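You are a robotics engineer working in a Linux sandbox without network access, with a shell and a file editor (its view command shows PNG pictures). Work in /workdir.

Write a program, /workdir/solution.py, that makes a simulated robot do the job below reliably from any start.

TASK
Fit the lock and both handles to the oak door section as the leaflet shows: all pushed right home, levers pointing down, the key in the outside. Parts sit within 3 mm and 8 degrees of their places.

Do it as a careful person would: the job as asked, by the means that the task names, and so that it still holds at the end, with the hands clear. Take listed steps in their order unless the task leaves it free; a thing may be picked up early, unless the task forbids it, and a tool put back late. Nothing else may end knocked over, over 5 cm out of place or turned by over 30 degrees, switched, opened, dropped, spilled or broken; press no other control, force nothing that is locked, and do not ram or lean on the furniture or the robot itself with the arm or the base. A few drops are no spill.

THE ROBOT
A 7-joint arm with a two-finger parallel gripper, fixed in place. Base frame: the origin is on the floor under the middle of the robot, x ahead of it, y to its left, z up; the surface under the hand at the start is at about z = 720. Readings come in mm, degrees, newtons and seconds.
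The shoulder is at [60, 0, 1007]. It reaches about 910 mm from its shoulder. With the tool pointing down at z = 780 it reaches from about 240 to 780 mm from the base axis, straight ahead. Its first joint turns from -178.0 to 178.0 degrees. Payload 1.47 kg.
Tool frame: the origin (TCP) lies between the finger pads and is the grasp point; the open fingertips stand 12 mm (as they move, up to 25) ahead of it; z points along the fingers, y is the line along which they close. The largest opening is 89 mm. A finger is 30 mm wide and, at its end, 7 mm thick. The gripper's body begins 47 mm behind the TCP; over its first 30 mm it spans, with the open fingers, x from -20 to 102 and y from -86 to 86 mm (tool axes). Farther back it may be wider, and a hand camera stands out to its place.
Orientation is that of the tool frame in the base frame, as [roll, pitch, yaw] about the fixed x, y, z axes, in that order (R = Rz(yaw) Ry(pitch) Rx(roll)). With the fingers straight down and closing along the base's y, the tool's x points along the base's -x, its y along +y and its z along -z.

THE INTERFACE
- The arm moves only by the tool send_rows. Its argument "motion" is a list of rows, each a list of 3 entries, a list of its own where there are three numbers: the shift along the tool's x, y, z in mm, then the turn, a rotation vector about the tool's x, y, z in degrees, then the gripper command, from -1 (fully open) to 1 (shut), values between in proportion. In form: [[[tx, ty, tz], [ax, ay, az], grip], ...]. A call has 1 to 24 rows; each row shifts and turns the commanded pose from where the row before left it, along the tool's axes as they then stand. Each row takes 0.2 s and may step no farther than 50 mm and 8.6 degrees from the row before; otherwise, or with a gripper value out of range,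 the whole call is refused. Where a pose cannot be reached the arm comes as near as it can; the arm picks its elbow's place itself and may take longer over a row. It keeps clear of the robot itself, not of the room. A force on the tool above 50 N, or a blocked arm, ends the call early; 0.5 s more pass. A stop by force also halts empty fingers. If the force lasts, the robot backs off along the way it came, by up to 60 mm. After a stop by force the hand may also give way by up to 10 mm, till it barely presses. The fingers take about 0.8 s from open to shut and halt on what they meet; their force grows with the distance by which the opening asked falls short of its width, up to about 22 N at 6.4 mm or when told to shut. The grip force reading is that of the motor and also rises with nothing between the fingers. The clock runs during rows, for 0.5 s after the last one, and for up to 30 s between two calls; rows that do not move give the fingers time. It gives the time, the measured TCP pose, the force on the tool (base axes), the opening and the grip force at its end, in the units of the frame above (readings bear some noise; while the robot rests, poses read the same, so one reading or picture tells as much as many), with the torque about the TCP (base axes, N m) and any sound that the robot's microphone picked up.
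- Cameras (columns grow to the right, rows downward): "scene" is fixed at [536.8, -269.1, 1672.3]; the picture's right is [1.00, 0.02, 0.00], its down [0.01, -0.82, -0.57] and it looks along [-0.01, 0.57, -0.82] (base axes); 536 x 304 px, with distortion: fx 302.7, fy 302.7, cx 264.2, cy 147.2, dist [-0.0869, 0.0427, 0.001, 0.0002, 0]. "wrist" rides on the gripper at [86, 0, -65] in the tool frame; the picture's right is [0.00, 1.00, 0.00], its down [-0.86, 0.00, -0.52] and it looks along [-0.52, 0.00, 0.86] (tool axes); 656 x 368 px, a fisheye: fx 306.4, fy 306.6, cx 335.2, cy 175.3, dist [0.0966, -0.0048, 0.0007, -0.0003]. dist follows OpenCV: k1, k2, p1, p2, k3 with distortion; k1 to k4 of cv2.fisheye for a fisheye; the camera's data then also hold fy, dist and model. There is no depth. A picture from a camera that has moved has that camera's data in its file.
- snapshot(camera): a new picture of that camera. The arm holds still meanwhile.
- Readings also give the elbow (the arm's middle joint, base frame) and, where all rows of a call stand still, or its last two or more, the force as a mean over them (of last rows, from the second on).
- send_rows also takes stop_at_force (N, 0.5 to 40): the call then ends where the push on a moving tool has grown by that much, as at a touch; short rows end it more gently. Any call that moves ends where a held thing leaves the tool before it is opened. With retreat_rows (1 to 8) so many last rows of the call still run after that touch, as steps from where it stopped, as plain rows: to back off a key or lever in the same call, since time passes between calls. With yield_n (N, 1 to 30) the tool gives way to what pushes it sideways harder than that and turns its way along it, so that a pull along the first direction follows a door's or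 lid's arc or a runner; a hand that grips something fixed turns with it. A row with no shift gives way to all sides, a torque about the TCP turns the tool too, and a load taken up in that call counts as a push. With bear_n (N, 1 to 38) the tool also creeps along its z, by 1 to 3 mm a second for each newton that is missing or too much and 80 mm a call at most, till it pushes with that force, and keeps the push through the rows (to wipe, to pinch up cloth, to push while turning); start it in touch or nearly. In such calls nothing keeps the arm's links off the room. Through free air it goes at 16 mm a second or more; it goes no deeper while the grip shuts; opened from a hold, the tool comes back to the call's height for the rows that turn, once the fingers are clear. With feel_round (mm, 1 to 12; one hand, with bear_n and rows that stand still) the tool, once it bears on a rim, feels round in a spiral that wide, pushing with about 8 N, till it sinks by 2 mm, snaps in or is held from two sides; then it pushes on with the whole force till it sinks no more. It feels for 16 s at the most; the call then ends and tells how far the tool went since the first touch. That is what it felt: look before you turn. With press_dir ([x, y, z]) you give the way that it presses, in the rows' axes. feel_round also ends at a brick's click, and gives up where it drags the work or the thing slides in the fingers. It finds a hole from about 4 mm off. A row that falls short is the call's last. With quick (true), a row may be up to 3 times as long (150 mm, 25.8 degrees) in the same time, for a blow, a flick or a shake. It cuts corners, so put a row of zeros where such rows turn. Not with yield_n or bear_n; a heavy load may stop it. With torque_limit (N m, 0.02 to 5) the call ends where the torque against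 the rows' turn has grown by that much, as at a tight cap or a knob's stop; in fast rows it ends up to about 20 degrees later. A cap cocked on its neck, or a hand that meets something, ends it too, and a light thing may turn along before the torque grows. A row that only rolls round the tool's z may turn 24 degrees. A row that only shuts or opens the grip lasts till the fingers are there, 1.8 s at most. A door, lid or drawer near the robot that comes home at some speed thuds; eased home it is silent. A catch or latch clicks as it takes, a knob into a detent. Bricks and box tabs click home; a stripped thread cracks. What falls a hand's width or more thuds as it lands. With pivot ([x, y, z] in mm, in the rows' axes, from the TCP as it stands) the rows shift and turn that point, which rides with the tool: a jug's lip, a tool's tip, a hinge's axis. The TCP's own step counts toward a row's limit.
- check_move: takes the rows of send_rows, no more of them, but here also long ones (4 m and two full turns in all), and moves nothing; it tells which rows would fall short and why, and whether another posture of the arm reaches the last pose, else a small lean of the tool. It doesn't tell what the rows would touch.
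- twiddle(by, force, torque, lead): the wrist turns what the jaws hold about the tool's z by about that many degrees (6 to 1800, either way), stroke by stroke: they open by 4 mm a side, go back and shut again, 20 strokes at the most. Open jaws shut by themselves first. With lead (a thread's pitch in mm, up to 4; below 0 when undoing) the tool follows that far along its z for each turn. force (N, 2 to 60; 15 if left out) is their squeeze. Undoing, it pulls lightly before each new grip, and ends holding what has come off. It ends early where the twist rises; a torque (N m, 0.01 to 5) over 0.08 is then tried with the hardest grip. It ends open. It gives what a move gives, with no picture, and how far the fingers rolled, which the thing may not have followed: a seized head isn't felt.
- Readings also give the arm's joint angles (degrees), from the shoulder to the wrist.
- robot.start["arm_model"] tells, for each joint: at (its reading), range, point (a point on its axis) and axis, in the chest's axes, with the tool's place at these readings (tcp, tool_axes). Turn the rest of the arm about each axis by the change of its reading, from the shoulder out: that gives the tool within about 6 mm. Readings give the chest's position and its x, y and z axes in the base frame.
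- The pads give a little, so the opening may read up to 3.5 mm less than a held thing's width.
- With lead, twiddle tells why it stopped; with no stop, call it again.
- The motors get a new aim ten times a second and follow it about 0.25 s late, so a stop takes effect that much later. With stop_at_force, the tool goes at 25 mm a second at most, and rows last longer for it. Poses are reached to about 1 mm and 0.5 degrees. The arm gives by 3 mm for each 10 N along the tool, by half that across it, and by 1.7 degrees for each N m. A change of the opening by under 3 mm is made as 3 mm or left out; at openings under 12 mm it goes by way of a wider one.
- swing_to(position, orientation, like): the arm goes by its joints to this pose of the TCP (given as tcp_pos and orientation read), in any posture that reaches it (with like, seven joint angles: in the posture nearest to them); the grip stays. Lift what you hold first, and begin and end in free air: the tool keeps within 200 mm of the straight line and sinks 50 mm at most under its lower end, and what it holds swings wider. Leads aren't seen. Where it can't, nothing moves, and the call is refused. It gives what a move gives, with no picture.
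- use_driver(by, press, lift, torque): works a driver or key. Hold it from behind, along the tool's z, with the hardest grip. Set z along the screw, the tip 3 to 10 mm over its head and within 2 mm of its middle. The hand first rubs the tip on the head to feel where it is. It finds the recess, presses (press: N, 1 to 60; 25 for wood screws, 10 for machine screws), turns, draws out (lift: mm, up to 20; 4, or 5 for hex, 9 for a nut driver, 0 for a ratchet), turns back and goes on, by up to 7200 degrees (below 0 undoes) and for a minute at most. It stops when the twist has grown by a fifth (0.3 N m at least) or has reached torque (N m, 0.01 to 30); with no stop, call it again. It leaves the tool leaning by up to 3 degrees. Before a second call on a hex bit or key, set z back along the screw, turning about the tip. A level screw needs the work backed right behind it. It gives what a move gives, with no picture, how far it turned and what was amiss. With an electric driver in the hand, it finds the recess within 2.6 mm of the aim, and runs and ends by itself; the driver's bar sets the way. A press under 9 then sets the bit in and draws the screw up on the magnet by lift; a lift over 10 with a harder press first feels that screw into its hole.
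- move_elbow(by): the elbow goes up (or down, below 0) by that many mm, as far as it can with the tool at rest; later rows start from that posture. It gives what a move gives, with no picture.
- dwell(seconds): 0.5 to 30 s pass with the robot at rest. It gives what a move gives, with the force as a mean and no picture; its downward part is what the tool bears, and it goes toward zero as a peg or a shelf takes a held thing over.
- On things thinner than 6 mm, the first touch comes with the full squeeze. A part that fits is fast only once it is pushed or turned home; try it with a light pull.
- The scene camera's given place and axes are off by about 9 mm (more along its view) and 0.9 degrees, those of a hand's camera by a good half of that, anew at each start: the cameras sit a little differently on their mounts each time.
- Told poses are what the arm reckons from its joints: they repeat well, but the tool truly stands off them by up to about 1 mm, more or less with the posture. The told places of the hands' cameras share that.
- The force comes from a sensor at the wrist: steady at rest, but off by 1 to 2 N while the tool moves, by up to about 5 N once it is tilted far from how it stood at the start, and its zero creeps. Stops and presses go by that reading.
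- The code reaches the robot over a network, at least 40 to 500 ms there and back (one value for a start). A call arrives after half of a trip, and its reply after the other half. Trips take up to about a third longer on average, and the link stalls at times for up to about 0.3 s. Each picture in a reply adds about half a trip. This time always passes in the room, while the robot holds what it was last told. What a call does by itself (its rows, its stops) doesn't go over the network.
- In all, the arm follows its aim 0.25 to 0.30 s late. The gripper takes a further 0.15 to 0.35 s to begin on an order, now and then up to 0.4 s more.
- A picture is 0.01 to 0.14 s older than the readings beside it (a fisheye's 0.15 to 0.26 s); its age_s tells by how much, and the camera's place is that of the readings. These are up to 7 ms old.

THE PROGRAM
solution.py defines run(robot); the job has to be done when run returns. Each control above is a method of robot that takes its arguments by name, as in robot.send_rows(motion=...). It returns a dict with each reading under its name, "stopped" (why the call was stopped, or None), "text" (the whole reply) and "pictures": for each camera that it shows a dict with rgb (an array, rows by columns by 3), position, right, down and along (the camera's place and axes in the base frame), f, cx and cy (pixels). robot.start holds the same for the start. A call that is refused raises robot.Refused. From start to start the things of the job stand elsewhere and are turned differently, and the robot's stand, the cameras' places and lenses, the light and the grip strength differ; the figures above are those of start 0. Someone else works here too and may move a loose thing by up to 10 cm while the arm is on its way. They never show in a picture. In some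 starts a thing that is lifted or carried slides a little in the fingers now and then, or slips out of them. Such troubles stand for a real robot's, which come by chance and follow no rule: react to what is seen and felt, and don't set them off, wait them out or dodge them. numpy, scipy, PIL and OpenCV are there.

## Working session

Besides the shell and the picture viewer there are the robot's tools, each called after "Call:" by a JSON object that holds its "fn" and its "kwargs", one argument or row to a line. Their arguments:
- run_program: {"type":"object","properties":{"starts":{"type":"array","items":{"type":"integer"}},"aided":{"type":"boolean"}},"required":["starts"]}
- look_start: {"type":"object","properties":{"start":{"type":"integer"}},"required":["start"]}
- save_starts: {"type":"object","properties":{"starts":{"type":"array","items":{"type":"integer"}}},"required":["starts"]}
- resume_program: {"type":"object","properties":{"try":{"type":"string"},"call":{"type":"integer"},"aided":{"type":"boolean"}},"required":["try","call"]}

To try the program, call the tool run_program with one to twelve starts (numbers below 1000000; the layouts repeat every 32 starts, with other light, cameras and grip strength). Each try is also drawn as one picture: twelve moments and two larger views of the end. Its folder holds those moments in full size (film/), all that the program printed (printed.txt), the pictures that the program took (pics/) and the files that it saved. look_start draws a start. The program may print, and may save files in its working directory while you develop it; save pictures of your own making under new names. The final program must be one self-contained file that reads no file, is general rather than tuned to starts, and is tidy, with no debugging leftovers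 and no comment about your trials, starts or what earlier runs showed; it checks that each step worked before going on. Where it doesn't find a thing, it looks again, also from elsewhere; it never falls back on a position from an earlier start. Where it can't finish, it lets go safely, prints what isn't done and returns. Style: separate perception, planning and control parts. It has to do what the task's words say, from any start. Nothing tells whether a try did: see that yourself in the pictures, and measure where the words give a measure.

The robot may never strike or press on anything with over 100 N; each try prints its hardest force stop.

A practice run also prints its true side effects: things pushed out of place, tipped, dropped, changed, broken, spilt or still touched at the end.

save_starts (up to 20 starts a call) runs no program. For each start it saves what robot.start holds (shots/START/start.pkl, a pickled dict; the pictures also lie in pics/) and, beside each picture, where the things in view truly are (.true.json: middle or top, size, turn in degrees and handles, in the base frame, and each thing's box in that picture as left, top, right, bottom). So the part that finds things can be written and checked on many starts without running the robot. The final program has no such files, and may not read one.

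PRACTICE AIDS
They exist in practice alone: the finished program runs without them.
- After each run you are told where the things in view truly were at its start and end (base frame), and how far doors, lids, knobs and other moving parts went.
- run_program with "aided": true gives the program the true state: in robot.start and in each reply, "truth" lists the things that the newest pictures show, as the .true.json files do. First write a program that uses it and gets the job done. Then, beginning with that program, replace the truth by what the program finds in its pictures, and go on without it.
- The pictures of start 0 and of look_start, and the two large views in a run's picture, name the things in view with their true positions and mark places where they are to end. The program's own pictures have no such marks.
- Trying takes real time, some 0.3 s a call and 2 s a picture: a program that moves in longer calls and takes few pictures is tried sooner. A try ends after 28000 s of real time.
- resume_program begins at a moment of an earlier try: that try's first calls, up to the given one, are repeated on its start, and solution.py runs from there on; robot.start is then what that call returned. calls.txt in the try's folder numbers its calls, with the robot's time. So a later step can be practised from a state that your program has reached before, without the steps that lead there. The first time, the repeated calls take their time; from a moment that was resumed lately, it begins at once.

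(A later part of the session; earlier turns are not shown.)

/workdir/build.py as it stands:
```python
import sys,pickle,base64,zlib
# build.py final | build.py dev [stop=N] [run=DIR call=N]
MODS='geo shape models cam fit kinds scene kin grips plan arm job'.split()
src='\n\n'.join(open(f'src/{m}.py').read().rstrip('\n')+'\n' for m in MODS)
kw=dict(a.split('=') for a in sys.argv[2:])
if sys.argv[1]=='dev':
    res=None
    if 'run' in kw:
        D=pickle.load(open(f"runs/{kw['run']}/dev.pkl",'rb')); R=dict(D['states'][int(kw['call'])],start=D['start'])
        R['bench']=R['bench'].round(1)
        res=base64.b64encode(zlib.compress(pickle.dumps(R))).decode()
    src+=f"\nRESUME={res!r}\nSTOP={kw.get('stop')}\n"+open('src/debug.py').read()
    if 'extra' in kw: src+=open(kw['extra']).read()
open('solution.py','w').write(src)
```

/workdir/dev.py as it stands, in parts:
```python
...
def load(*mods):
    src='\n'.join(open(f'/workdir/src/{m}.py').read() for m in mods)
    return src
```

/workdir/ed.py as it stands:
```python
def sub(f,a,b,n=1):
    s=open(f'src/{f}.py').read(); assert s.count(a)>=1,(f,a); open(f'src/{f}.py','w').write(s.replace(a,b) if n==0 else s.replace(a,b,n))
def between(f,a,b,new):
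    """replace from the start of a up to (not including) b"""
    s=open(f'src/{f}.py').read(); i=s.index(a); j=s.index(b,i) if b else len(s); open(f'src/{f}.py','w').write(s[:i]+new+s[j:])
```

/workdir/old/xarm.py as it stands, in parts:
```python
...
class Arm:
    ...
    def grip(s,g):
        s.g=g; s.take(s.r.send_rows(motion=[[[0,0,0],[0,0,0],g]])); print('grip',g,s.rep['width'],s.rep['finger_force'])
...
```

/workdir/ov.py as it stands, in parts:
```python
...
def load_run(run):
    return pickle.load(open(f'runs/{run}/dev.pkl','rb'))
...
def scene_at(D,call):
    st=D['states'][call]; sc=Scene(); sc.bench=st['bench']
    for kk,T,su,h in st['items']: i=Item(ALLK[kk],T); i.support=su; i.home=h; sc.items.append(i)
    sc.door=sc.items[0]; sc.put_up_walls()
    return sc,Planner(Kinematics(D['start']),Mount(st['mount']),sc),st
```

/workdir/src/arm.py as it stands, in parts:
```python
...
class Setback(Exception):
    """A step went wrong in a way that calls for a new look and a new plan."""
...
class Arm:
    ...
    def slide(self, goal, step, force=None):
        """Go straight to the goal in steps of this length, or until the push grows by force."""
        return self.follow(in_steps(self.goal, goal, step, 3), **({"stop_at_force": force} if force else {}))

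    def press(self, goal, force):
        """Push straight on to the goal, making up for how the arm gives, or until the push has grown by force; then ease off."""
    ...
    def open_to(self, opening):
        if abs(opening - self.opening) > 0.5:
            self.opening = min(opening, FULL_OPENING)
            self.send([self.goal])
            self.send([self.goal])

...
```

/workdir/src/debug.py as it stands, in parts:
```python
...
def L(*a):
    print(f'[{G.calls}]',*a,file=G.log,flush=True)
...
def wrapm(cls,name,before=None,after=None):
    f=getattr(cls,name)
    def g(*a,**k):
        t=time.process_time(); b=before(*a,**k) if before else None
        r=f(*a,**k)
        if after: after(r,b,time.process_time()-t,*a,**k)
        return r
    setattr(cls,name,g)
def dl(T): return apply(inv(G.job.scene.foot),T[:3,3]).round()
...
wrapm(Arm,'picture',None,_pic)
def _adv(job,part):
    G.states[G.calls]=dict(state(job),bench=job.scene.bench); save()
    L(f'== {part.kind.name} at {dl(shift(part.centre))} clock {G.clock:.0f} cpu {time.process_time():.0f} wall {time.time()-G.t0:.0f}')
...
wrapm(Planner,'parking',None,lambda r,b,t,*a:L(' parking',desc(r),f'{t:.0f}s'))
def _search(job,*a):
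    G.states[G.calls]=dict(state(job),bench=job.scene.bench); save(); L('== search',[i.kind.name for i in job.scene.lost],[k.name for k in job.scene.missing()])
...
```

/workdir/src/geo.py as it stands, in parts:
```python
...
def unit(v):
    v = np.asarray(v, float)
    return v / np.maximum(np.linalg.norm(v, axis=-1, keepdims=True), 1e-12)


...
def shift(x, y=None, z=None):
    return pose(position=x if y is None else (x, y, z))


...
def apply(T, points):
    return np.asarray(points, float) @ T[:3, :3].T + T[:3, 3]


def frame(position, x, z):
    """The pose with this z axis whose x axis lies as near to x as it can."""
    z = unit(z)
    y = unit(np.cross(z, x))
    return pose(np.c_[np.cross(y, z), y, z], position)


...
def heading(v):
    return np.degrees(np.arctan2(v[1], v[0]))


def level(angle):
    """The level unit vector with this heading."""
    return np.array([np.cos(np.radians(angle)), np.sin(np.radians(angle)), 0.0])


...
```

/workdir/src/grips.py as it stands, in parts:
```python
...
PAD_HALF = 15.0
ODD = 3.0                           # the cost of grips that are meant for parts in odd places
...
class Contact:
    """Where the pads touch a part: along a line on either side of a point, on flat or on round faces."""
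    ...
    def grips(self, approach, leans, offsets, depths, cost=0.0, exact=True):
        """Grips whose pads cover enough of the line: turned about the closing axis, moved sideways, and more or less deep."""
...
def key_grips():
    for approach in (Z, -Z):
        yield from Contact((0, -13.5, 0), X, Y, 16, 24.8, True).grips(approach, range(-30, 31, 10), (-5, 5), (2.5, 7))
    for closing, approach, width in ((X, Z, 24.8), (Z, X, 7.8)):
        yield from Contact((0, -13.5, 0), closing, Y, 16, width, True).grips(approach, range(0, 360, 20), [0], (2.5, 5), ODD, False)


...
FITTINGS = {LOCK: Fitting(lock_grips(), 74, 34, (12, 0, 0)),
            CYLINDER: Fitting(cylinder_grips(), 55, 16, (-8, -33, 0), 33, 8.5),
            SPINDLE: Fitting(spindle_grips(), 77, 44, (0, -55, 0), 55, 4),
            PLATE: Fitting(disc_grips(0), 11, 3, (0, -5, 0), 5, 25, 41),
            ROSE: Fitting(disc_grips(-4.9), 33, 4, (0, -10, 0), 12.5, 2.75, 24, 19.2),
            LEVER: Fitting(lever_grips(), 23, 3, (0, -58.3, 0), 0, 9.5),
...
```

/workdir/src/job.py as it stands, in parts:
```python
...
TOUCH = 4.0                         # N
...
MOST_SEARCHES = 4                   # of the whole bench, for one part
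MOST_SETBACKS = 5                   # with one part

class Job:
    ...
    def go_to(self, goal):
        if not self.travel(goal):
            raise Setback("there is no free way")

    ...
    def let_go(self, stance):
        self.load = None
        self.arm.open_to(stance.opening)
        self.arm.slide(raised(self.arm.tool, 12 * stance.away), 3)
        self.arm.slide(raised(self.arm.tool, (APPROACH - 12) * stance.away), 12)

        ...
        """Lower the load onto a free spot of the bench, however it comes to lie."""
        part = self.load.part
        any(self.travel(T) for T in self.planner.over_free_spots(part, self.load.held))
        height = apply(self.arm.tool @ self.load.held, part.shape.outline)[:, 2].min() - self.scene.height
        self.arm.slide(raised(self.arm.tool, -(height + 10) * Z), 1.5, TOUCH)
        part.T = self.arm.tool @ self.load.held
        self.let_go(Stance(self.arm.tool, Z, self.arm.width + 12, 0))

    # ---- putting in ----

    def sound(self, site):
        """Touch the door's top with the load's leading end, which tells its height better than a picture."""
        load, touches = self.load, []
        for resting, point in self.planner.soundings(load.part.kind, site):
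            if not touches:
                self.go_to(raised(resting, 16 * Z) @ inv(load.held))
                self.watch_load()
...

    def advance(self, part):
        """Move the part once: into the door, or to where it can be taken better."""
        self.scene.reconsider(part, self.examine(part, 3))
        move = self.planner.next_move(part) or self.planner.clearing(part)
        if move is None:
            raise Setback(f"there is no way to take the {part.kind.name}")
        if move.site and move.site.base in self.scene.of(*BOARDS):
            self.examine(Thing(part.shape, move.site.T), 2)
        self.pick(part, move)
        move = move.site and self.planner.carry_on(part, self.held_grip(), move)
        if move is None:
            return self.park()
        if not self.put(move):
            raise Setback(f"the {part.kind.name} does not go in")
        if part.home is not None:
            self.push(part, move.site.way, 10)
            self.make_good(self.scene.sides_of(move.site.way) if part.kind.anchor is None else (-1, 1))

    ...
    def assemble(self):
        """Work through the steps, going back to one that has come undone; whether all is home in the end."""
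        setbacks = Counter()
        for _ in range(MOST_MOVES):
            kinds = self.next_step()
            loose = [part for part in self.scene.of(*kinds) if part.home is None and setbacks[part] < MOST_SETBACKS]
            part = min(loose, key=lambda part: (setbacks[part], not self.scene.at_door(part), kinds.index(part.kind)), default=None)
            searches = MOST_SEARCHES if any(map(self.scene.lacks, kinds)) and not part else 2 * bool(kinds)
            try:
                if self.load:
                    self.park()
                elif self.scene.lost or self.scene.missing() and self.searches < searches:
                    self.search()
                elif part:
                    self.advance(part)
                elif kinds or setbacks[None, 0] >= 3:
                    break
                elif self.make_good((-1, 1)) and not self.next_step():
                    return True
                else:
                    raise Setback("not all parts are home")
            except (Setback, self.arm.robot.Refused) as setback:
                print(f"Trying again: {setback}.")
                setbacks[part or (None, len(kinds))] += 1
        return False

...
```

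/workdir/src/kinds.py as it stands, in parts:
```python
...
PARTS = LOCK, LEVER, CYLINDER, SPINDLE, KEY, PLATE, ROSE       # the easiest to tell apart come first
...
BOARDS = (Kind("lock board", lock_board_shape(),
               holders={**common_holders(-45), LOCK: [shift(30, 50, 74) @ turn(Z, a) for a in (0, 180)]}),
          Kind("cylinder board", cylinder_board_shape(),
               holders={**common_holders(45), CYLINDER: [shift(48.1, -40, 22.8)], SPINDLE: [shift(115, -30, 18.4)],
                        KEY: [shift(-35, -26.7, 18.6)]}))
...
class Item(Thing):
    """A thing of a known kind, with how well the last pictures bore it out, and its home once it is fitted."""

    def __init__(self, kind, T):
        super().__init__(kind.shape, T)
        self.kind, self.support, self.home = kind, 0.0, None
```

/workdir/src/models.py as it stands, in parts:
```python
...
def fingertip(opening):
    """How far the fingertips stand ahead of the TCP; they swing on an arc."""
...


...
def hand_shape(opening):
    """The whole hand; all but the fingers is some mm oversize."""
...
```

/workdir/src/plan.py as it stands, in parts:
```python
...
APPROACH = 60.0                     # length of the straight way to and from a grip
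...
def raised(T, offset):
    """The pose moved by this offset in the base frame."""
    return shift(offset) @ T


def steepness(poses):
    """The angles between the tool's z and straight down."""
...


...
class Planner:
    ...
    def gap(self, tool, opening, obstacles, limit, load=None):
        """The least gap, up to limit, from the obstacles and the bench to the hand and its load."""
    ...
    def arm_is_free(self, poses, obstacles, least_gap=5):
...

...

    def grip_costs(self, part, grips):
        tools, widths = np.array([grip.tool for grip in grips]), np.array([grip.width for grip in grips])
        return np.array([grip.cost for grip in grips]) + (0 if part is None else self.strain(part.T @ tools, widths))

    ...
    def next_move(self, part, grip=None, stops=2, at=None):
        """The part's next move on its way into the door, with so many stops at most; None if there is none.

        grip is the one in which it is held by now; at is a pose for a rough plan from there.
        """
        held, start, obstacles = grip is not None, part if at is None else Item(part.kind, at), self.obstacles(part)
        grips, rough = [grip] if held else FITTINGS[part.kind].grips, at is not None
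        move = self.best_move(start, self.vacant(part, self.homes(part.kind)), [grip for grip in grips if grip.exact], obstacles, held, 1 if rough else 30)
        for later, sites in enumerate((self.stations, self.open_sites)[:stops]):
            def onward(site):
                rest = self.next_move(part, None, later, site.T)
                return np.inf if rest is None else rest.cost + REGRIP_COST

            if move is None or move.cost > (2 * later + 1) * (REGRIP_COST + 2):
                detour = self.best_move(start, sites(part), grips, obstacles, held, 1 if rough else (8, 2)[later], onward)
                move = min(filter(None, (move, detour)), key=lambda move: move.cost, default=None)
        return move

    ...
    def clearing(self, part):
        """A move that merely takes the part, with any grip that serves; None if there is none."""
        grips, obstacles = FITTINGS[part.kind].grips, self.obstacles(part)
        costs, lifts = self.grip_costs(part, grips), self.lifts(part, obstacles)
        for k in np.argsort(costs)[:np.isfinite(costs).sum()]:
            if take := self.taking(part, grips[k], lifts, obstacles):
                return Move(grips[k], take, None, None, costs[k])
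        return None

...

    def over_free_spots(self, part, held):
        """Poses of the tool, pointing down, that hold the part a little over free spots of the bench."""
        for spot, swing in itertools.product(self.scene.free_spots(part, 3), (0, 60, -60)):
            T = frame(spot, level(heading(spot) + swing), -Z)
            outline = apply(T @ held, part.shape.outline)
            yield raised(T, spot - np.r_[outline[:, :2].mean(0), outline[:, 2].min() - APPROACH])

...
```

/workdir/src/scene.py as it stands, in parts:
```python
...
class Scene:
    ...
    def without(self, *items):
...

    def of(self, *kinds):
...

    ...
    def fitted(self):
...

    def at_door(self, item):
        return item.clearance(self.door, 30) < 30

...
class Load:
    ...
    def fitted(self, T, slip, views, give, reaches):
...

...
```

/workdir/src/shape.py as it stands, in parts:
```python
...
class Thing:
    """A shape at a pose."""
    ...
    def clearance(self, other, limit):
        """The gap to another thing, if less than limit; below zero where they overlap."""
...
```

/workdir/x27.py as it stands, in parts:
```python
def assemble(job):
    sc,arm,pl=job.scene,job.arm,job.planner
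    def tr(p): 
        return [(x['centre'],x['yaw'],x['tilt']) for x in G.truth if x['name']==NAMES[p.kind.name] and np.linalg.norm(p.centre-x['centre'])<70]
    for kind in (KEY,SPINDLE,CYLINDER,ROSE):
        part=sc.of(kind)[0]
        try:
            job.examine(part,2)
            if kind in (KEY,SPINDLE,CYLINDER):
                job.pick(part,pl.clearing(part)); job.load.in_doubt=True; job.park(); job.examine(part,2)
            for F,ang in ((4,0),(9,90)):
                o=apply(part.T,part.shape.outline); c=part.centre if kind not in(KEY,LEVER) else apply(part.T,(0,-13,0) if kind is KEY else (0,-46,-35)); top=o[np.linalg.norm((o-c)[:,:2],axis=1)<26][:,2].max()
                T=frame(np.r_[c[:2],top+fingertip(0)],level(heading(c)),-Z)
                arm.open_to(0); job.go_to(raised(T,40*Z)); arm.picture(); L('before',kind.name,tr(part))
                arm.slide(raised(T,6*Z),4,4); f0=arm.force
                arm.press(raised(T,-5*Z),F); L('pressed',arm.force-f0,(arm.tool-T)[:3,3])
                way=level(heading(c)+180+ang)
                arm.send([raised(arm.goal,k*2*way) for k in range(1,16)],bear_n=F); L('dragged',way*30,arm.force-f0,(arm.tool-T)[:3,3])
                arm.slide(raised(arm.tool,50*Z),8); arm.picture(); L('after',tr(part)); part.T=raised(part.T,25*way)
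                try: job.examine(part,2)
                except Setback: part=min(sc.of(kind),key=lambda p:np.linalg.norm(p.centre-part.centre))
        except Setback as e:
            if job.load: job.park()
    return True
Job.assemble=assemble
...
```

```bash
cd /workdir; grep "before\|pressed\|dragged\|after\|SETB\|stop:\|parking\|clearing\|END\|found" runs/044_start0/log.txt | cut -c1-170
```

```text
[40]  clearing CLEAR c0.0 take 0/-44 0.2 0s
[54]  parking NONE 0s
[74] before key [([108.0, 466.0, 724.0], 77.0, 0)]
[77] pressed [0.  0.1 0.1] [-0.1 -0.2  0.2]
[78] dragged [ -6.8 -29.2   0. ] [0.4 1.7 4.6] [ -6.5 -27.4   0.2]
[80] after [([102.0, 438.0, 724.0], 77.0, 0)]
[90] before key [([102.0, 438.0, 724.0], 77.0, 0)]
[93] pressed [0.  0.2 0.7] [-0.6  0.2 -0. ]
[94] dragged [29.2 -6.8  0. ] [-3.7  0.6 10.4] [26.8 -3.1  0.1]
[96] after [([129.0, 434.0, 724.0], 77.0, 0)]
[108]  clearing CLEAR c0.1 take 11/127 0.0 0s
[122]  parking NONE 0s
[138] before spindle [([628.0, 265.0, 724.0], -157.0, 0)]
[141] pressed [-0.2  0.2 -0.1] [-0.2  0.3  0.1]
[142] dragged [-27.6 -11.7   0. ] [1.6 0.4 3.3] [-26.3 -11.5  -0.3]
[144] after [([602.0, 253.0, 724.0], -157.0, 0)]
[152] before spindle [([602.0, 253.0, 724.0], -157.0, 0)]
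[155] pressed [0.  0.  0.2] [ 1.2  0.6 -0.1]
[156] dragged [ 11.6 -27.7   0. ] [0.3 1.5 8.7] [ 15.6 -24.5   0.1]
[158] after [([613.0, 231.0, 724.0], -142.0, 0)]
[167]  clearing CLEAR c0.2 take 0/133 1.2 0s
[181]  parking NONE 0s
[201] before cylinder [([540.0, 145.0, 727.0], -165.0, 8)]
[204] pressed [-0.2  0.3  0.7] [ 0.1 -0.5 -0.5]
[205] dragged [-29.   -7.8   0. ] [0.5 1.7 3.3] [-29.7  -7.5  -4.4]
[207] after [([535.0, 139.0, 727.0], -164.0, 8)]
[213] before cylinder [([535.0, 139.0, 727.0], -164.0, 8)]
[216] pressed [-0.4  0.   0.7] [ 0.8  0.4 -0.5]
[217]    stop: row 10: the force on the tool passed its limit at 50 N (the readings are from after the stop); the commanded p F [-0.6 -0.6  3.4] []
[217] dragged [  7.5 -29.    0. ] [-0.1 -0.3  3.4] [  7.  -11.8   0.2]
[219] after [([540.0, 131.0, 727.0], -164.0, 8)]
[239]  found cylind 0.82 [ -95. -184.    7.] up[0.2 0.  1. ] e1 3s
[239] SETBACK something is not where it was
[248] before rose [([510.0, 235.0, 745.0], 64.0, 25)]
[251] pressed [ 0.  -0.3 -0.1] [0.3 0.5 0.7]
[252] dragged [-27.2 -12.6   0. ] [-0.1 -0.1 -0.1] [-28.3 -12.2  -4.7]
[254] after [([501.0, 220.0, 731.0], 41.0, 60)]
[276]  found rose 0.62 [-60. -93.  10.] up[-0.  -0.9  0.5] e1 5s
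[276] SETBACK something is not where it was
[280] before rose [([501.0, 220.0, 731.0], 41.0, 60)]
[285] pressed [-0.1  0.5  0.5] [ 1.8  0.8 -3.1]
[286] dragged [ 12.1 -27.5   0. ] [-1.4  2.8  9.2] [ 15.4 -23.3  -8.6]
[288] after [([524.0, 199.0, 732.0], -153.0, 90)]
[307]  found rose 0.71 [ -59. -125.   11.] up[-0. -1. -0.] e1 5s
[307] SETBACK something is not where it was
[308] END clock 703 cpu 46 wall 486
```

```bash
cd /workdir && python3 - <<'E'
from ed import *
sub('plan','''    def over_free_spots''','''    def ways_out(self, part, obstacles):
        """Level shifts by which the part can slide to where it has more room, the best first."""
        outline, middle = apply(part.T, part.shape.outline[::3]), part.centre
        walls = np.concatenate([apply(other.T, other.shape.outline) for other in obstacles])
        walls = walls[np.abs(walls[:, 2] - outline[:, 2].min() - 63) < 60, :2]
        least = min(part.clearance(other, 0) for other in obstacles) - 1

        def worth(way):
            room = min(cdist((outline + way)[:, :2], walls).min(), 30) + min(self.scene.inland(middle + way) - 80, 0)
            return room - 0.15 * np.linalg.norm(way) - 0.3 * max(0, abs(np.linalg.norm((middle + way)[:2]) - 530) - 170)

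        ways = sorted((length * level(angle) for length in (25, 45, 80) for angle in range(0, 360, 20)), key=worth, reverse=True)
        return (way for way in ways if all(Thing(part.shape, raised(part.T, share * way + Z)).clearance(other, 0) >= least
                                           for share in (0.1, 0.25, 0.5, 0.75, 1) for other in obstacles))

    def nudges(self, part):
        """Yield (tool pose, shift, whether on top) for pushing the part into the open with the shut fingers, or dragging it there."""
        obstacles, spheres = self.obstacles(part), part.shape.spheres
        middle = apply(part.T, spheres[np.argmax(spheres[:, 3]), :3]) * (1, 1, 0)
        outline = apply(part.T, part.shape.outline)
        leans = [-Z, *(0.5 * level(heading(middle) + angle) - Z for angle in range(0, 360, 60))]
        for way in self.ways_out(part, obstacles):
            ahead, aside = unit(way), np.cross(Z, unit(way))
            lane = outline[np.abs((outline - middle) @ aside) < PAD_HALF]
            rear, low, top = ((lane - middle) @ ahead).min(), lane[:, 2].min(), lane[:, 2].max()
            tips = [(middle + (rear - back) * ahead + height * Z, False) for height in np.linspace(low + 2, top - 4, 3) for back in (10, 18)]
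            tips += [(middle + offset + top * Z, True) for offset in (0 * Z, 7 * ahead, 7 * aside, -7 * aside)]
            for (tip, on_top), lean, x in itertools.product(tips, leans, (aside, -aside, ahead, -ahead)):
                T = frame(tip - fingertip(0) * unit(lean), x, lean)
                T = raised(T, max(0, -PAD_HALF * T[2, 0], PAD_HALF * T[2, 0]) * Z)
                shove = way if on_top else way + 8 * ahead
                poses = [raised(T, offset) for offset in (0 * Z, shove / 2, shove, 25 * Z, APPROACH * Z, shove + APPROACH * Z)]
                if (all(self.gap(pose, 0, obstacles, 1) >= 1 for pose in poses) and self.arm_is_free(poses[::2], obstacles)
                        and (on_top or all(Thing(hand_shape(0), pose).clearance(part, 1) >= 1 for pose in (T, poses[3])))):
                    yield T, shove, on_top
                    break

    def over_free_spots''')
sub('plan','''self.gap(pose, 0, obstacles, 1) >= 1 for pose in poses)''','''self.gap(P, 0, obstacles, 1) >= 1 for P in poses)''')
sub('plan','''Thing(hand_shape(0), pose).clearance(part, 1) >= 1 for pose in''','''Thing(hand_shape(0), P).clearance(part, 1) >= 1 for P in''')
sub('plan','''max(0, -PAD_HALF * T[2, 0], PAD_HALF * T[2, 0]) * Z)''','''(PAD_HALF * abs(T[2, 0]) + 7.5 * abs(T[2, 1])) * Z)''')
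sub('plan','''        grips, rough = [grip] if held else FITTINGS[part.kind].grips, at is not None''','''        grips, rough = [grip] if held else self.grips(start), at is not None''')
sub('plan','''        grips, obstacles = FITTINGS[part.kind].grips, self.obstacles(part)''','''        grips, obstacles = self.grips(part), self.obstacles(part)''')
sub('plan','''    def grip_costs''','''    def grips(self, part):
        """The part's grips, but for those much like the ones that have just failed."""
        return [grip for grip in FITTINGS[part.kind].grips
                if all(np.trace(grip.tool.T[:3, :3] @ failed.tool[:3, :3]) < 2.85 for failed in part.failed[-2:])]

    def grip_costs''')
sub('kinds','''    """A thing of a known kind, with how well the last pictures bore it out, and its home once it is fitted."""''','''    """A thing of a known kind: how well the last pictures bore it out, its home once it is fitted, and the grips that failed on it."""''')
sub('kinds','''        self.kind, self.support, self.home = kind, 0.0, None''','''        self.kind, self.support, self.home, self.failed = kind, 0.0, None, []''')
sub('scene','''    def at_door(self''','''    def inland(self, point):
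        """How far the point lies within the bench's rim."""
        return cv2.pointPolygonTest(cv2.convexHull(self.bench[:, :2].astype(np.float32)), point[:2].tolist(), True)

    def in_holder(self, part):
        return any(part.clearance(board, 0) < -2.5 for board in self.of(*BOARDS))

    def at_door(self''')
sub('job','''        except Setback:
            self.let_go(take)
            raise''','''        except Setback:
            part.failed.append(grip)
            self.let_go(take)
            raise''')
sub('job','''    # ---- putting in ----''','''    def nudge(self, part, attempt):
        """Push or drag the part to where the fingers have room; each attempt goes another way."""
        nudges = list(itertools.islice(self.planner.nudges(part), attempt + 1))
        if not nudges:
            raise Setback(f"there is no way to get at the {part.kind.name}")
        start, shove, on_top = nudges[-1]
        self.arm.open_to(0)
        self.go_to(raised(start, APPROACH * Z))
        if self.arm.slide(raised(start, 4 * on_top * Z), 3, TOUCH):
            if on_top:
                self.arm.press(raised(start, -6 * Z), 4)
            before = self.arm.tool
            self.arm.slide(raised(self.arm.tool, shove - 1.3 * on_top * Z), 2, 8)
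            part.T = raised(part.T, (self.arm.tool - before)[:3, 3] * (1, 1, 0) - 6 * (not on_top) * unit(shove))
        self.arm.slide(raised(self.arm.tool, APPROACH * Z), 8)

    # ---- putting in ----''')
sub('job','''    def advance(self, part):''','''    def advance(self, part, attempt):''')
sub('job','''        if move is None:
            raise Setback(f"there is no way to take the {part.kind.name}")
''','''        if (move is None or len(part.failed) == 3) and not self.scene.in_holder(part):
            part.failed.clear()
            self.nudge(part, attempt)
            move = None
        if move is None:
            raise Setback(f"the fingers had no room at the {part.kind.name}")
''')
sub('job','''self.advance(part)''','''self.advance(part, setbacks[part])''')
sub('job','MOST_SETBACKS = 5 ','MOST_SETBACKS = 7 ')
sub('debug','def _adv(job,part):','def _adv(job,part,*a):')
sub('debug','''def _search''','''wrapm(Job,'nudge',lambda job,p,a:L(' nudge',p.kind.name,a,dl(shift(p.centre))),lambda r,b,t,job,p,a:L(' nudged',dl(shift(p.centre)),f'{t:.0f}s'))
def _search''')
sub('grips','''    for closing, approach, width in ((X, Z, 24.8), (Z, X, 7.8)):
        yield from Contact((0, -13.5, 0), closing, Y, 16, width, True).grips(approach, range(0, 360, 20), [0], (2.5, 5), ODD, False)
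''','''        yield from Contact((0, -0.7, 0), Y, X, 8, 52.2, True).grips(approach, (-20, 0, 20), (-9, 0, 9), [2.5], ODD, False)
    for closing, approach, width in ((X, Z, 24.8), (Z, X, 7.8)):
        contact = Contact((0, -13.5, 0), closing, Y, 16, width, True)
        yield from contact.grips(approach, range(0, 360, 20), (-12, 0, 12), (2.5, 5), ODD, False)
''')
E
cat > t52.py <<'E'
from ov import *
for f in ('bad1.pkl','bad2.pkl'):
  for run,c,name,T in pickle.load(open(f,'rb')):
    D=load_run(run); sc,pl,st=scene_at(D,c); kind=[k for k in PARTS if k.name==name][0]; part=[p for p in sc.of(kind) if p.home is None][0]; part.T=T; out=[]
    for k in range(4):
        t=time.process_time(); m=pl.clearing(part)
        if m: out.append(f'take {m.cost:.0f}'); break
        n=next(pl.nudges(part),None)
        if n is None: out.append('STUCK'); break
        out.append(f"{'drag' if n[2] else 'push'} {np.linalg.norm(n[1]):.0f} st{steepness(n[0]):.0f} {time.process_time()-t:.0f}s"); part.T=raised(part.T,n[1])
    print(name,round(np.linalg.norm(T[:2,3])),out,flush=True)
E
timeout 550 python3 t52.py
```

```text
lock 619 ['drag 25 st27 1s', 'take 1']
cylinder 591 ['take 3']
cylinder 591 ['push 88 st0 0s', 'take 0']
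cylinder 805 ['take 4']
spindle 752 ['push 33 st27 4s', 'STUCK']
spindle 483 ['take 4']
key 739 ['take 3']
key 840 ['push 33 st27 2s', 'push 33 st27 1s', 'push 33 st27 1s', 'take 3']
cylinder 693 ['push 33 st0 0s', 'push 33 st27 1s', 'take 3']
cylinder 734 ['take 1']
cylinder 710 ['take 3']
cylinder 664 ['take 1']
spindle 478 ['push 53 st27 0s', 'push 33 st27 0s', 'take 2']
key 671 ['take 4']
key 659 ['take 3']
cylinder 664 ['push 53 st27 0s', 'take 3']
cylinder 773 ['STUCK']
key 607 ['drag 25 st27 0s', 'push 33 st27 0s', 'push 33 st27 0s', 'push 33 st27 0s']
key 702 ['STUCK']
key 763 ['take 4']
lock 644 ['take 3']
cylinder 726 ['take 0']
cylinder 472 ['push 33 st0 0s', 'take 3']
spindle 756 ['push 88 st27 2s', 'take 0']
keyhole plate 740 ['drag 25 st27 1s', 'take 2']
rose 744 ['drag 25 st27 4s', 'take 1']
lever 820 ['take 4']
key 531 ['drag 45 st27 0s', 'take 3']
key 444 ['drag 45 st27 0s', 'take 1']
```

```bash
cd /workdir && python3 - <<'E'
from ed import *
sub('plan','''        walls = walls[np.abs(walls[:, 2] - outline[:, 2].min() - 63) < 60, :2]
''','''        walls = walls[walls[:, 2] > outline[:, 2].min() + 3]
''')
sub('plan','''            room = min(cdist((outline + way)[:, :2], walls).min(), 30) + min(self.scene.inland(middle + way) - 80, 0)
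''','''            gaps = cdist((outline + way)[:, :2], walls[:, :2]) - 0.15 * (walls[:, 2] - middle[2]).clip(0)
            room = min(gaps.min(), 30) + min(self.scene.inland(middle + way) - 80, 0)
''')
sub('plan','''return room - 0.15 * np.linalg.norm(way)''','''return room - 0.1 * np.linalg.norm(way)''')
sub('plan','''for length in (25, 45, 80)''','''for length in (25, 45, 80, 120)''')
E
cat > t53.py <<'E'
from ov import *
import matplotlib; matplotlib.use('Agg'); import matplotlib.pyplot as plt
B=pickle.load(open('bad1.pkl','rb'))+pickle.load(open('bad2.pkl','rb'))
fig,ax=plt.subplots(2,2,figsize=(11,11))
for a,n in zip(ax.ravel(),(4,16,17,18)):
    run,c,name,T=B[n]
    D=load_run(run); sc,pl,st=scene_at(D,c); kind=[k for k in PARTS if k.name==name][0]; part=[p for p in sc.of(kind) if p.home is None][0]; part.T=T; out=[]
    a.plot(*sc.bench[:,:2].T,'.',c='0.9')
    for o in sc.without(part): a.plot(*apply(o.T,o.shape.outline)[:,:2].T,'.',ms=1)
    c=part.centre; a.set_xlim(c[0]-200,c[0]+200); a.set_ylim(c[1]-200,c[1]+200)
    for k in range(4):
        a.plot(*apply(part.T,part.shape.outline)[:,:2].T,'.',ms=2,c='rgbk'[k])
        m=pl.clearing(part)
        if m: out.append(f'take {m.cost:.0f}'); break
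        n=next(pl.nudges(part),None)
        if n is None: out.append(f'STUCK {len(list(pl.ways_out(part,pl.obstacles(part))))}'); break
        out.append(f"{'drag' if n[2] else 'push'} {np.linalg.norm(n[1]):.0f}"); part.T=raised(part.T,n[1]-8*(not n[2])*unit(n[1]))
    a.set_title(name+str(out))
plt.tight_layout(); plt.savefig('ov.png',dpi=70)
E
python3 t53.py
```

```text
Traceback (most recent call last):
  File "/workdir/t53.py", line 2, in <module>
    import matplotlib; matplotlib.use('Agg'); import matplotlib.pyplot as plt
    ^^^^^^^^^^^^^^^^^
ModuleNotFoundError: No module named 'matplotlib'
```

```bash
cd /workdir && cat > t53.py <<'E'
from ov import *
B=pickle.load(open('bad1.pkl','rb'))+pickle.load(open('bad2.pkl','rb')); ims=[]
for n in map(int,sys.argv[1:]):
    run,c,name,T=B[n]; im=np.full((400,400,3),255,np.uint8)
    D=load_run(run); sc,pl,st=scene_at(D,c); kind=[k for k in PARTS if k.name==name][0]; part=[p for p in sc.of(kind) if p.home is None][0]; part.T=T; out=[]; c=part.centre
    def dots(P,col):
        for x,y in P[:,:2]-c[:2]: cv2.circle(im,(int(200+x),int(200-y)),1,col,-1)
    dots(sc.bench,(220,220,220))
    for o in sc.without(part): dots(apply(o.T,o.shape.outline),(90,140,180))
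    for k in range(4):
        dots(apply(part.T,part.shape.outline),[(0,0,255),(0,160,0),(255,0,0),(0,0,0)][k])
        m=pl.clearing(part)
        if m: out.append(f'take {m.cost:.0f}'); break
        n=next(pl.nudges(part),None)
        if n is None: out.append(f'STUCK {len(list(pl.ways_out(part,pl.obstacles(part))))}'); break
        out.append(f"{'drag' if n[2] else 'push'} {np.linalg.norm(n[1]):.0f}"); part.T=raised(part.T,n[1]-8*(not n[2])*unit(n[1]))
    print(name,c,out); ims.append(im)
cv2.imwrite('ov.png',np.hstack(ims))
E
python3 t53.py 4 16 17 18
```

```text
spindle [594.44 460.28 734.76] ['push 33', 'push 33', 'push 33', 'push 33']
cylinder [534.27 548.25 738.06] ['STUCK 27']
key [364.87 486.27 724.15] ['drag 45', 'take 0']
key [455.52 532.93 734.85] ['STUCK 27']
```

View /workdir/ov.png

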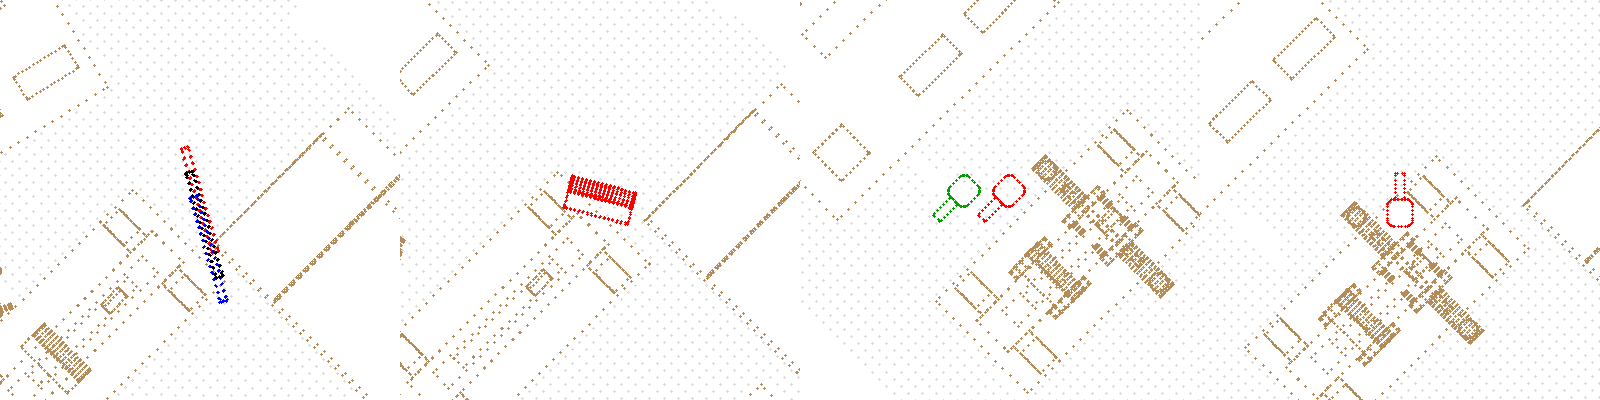

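```bash
cd /workdir && sed -i 's/per=3/per=1/' xdrop.py && python3 build.py dev extra=xdrop.py && python3 -c "import ast;ast.parse(open('solution.py').read())" && cp -r src bak/src_045
```

```text
(no output)
```

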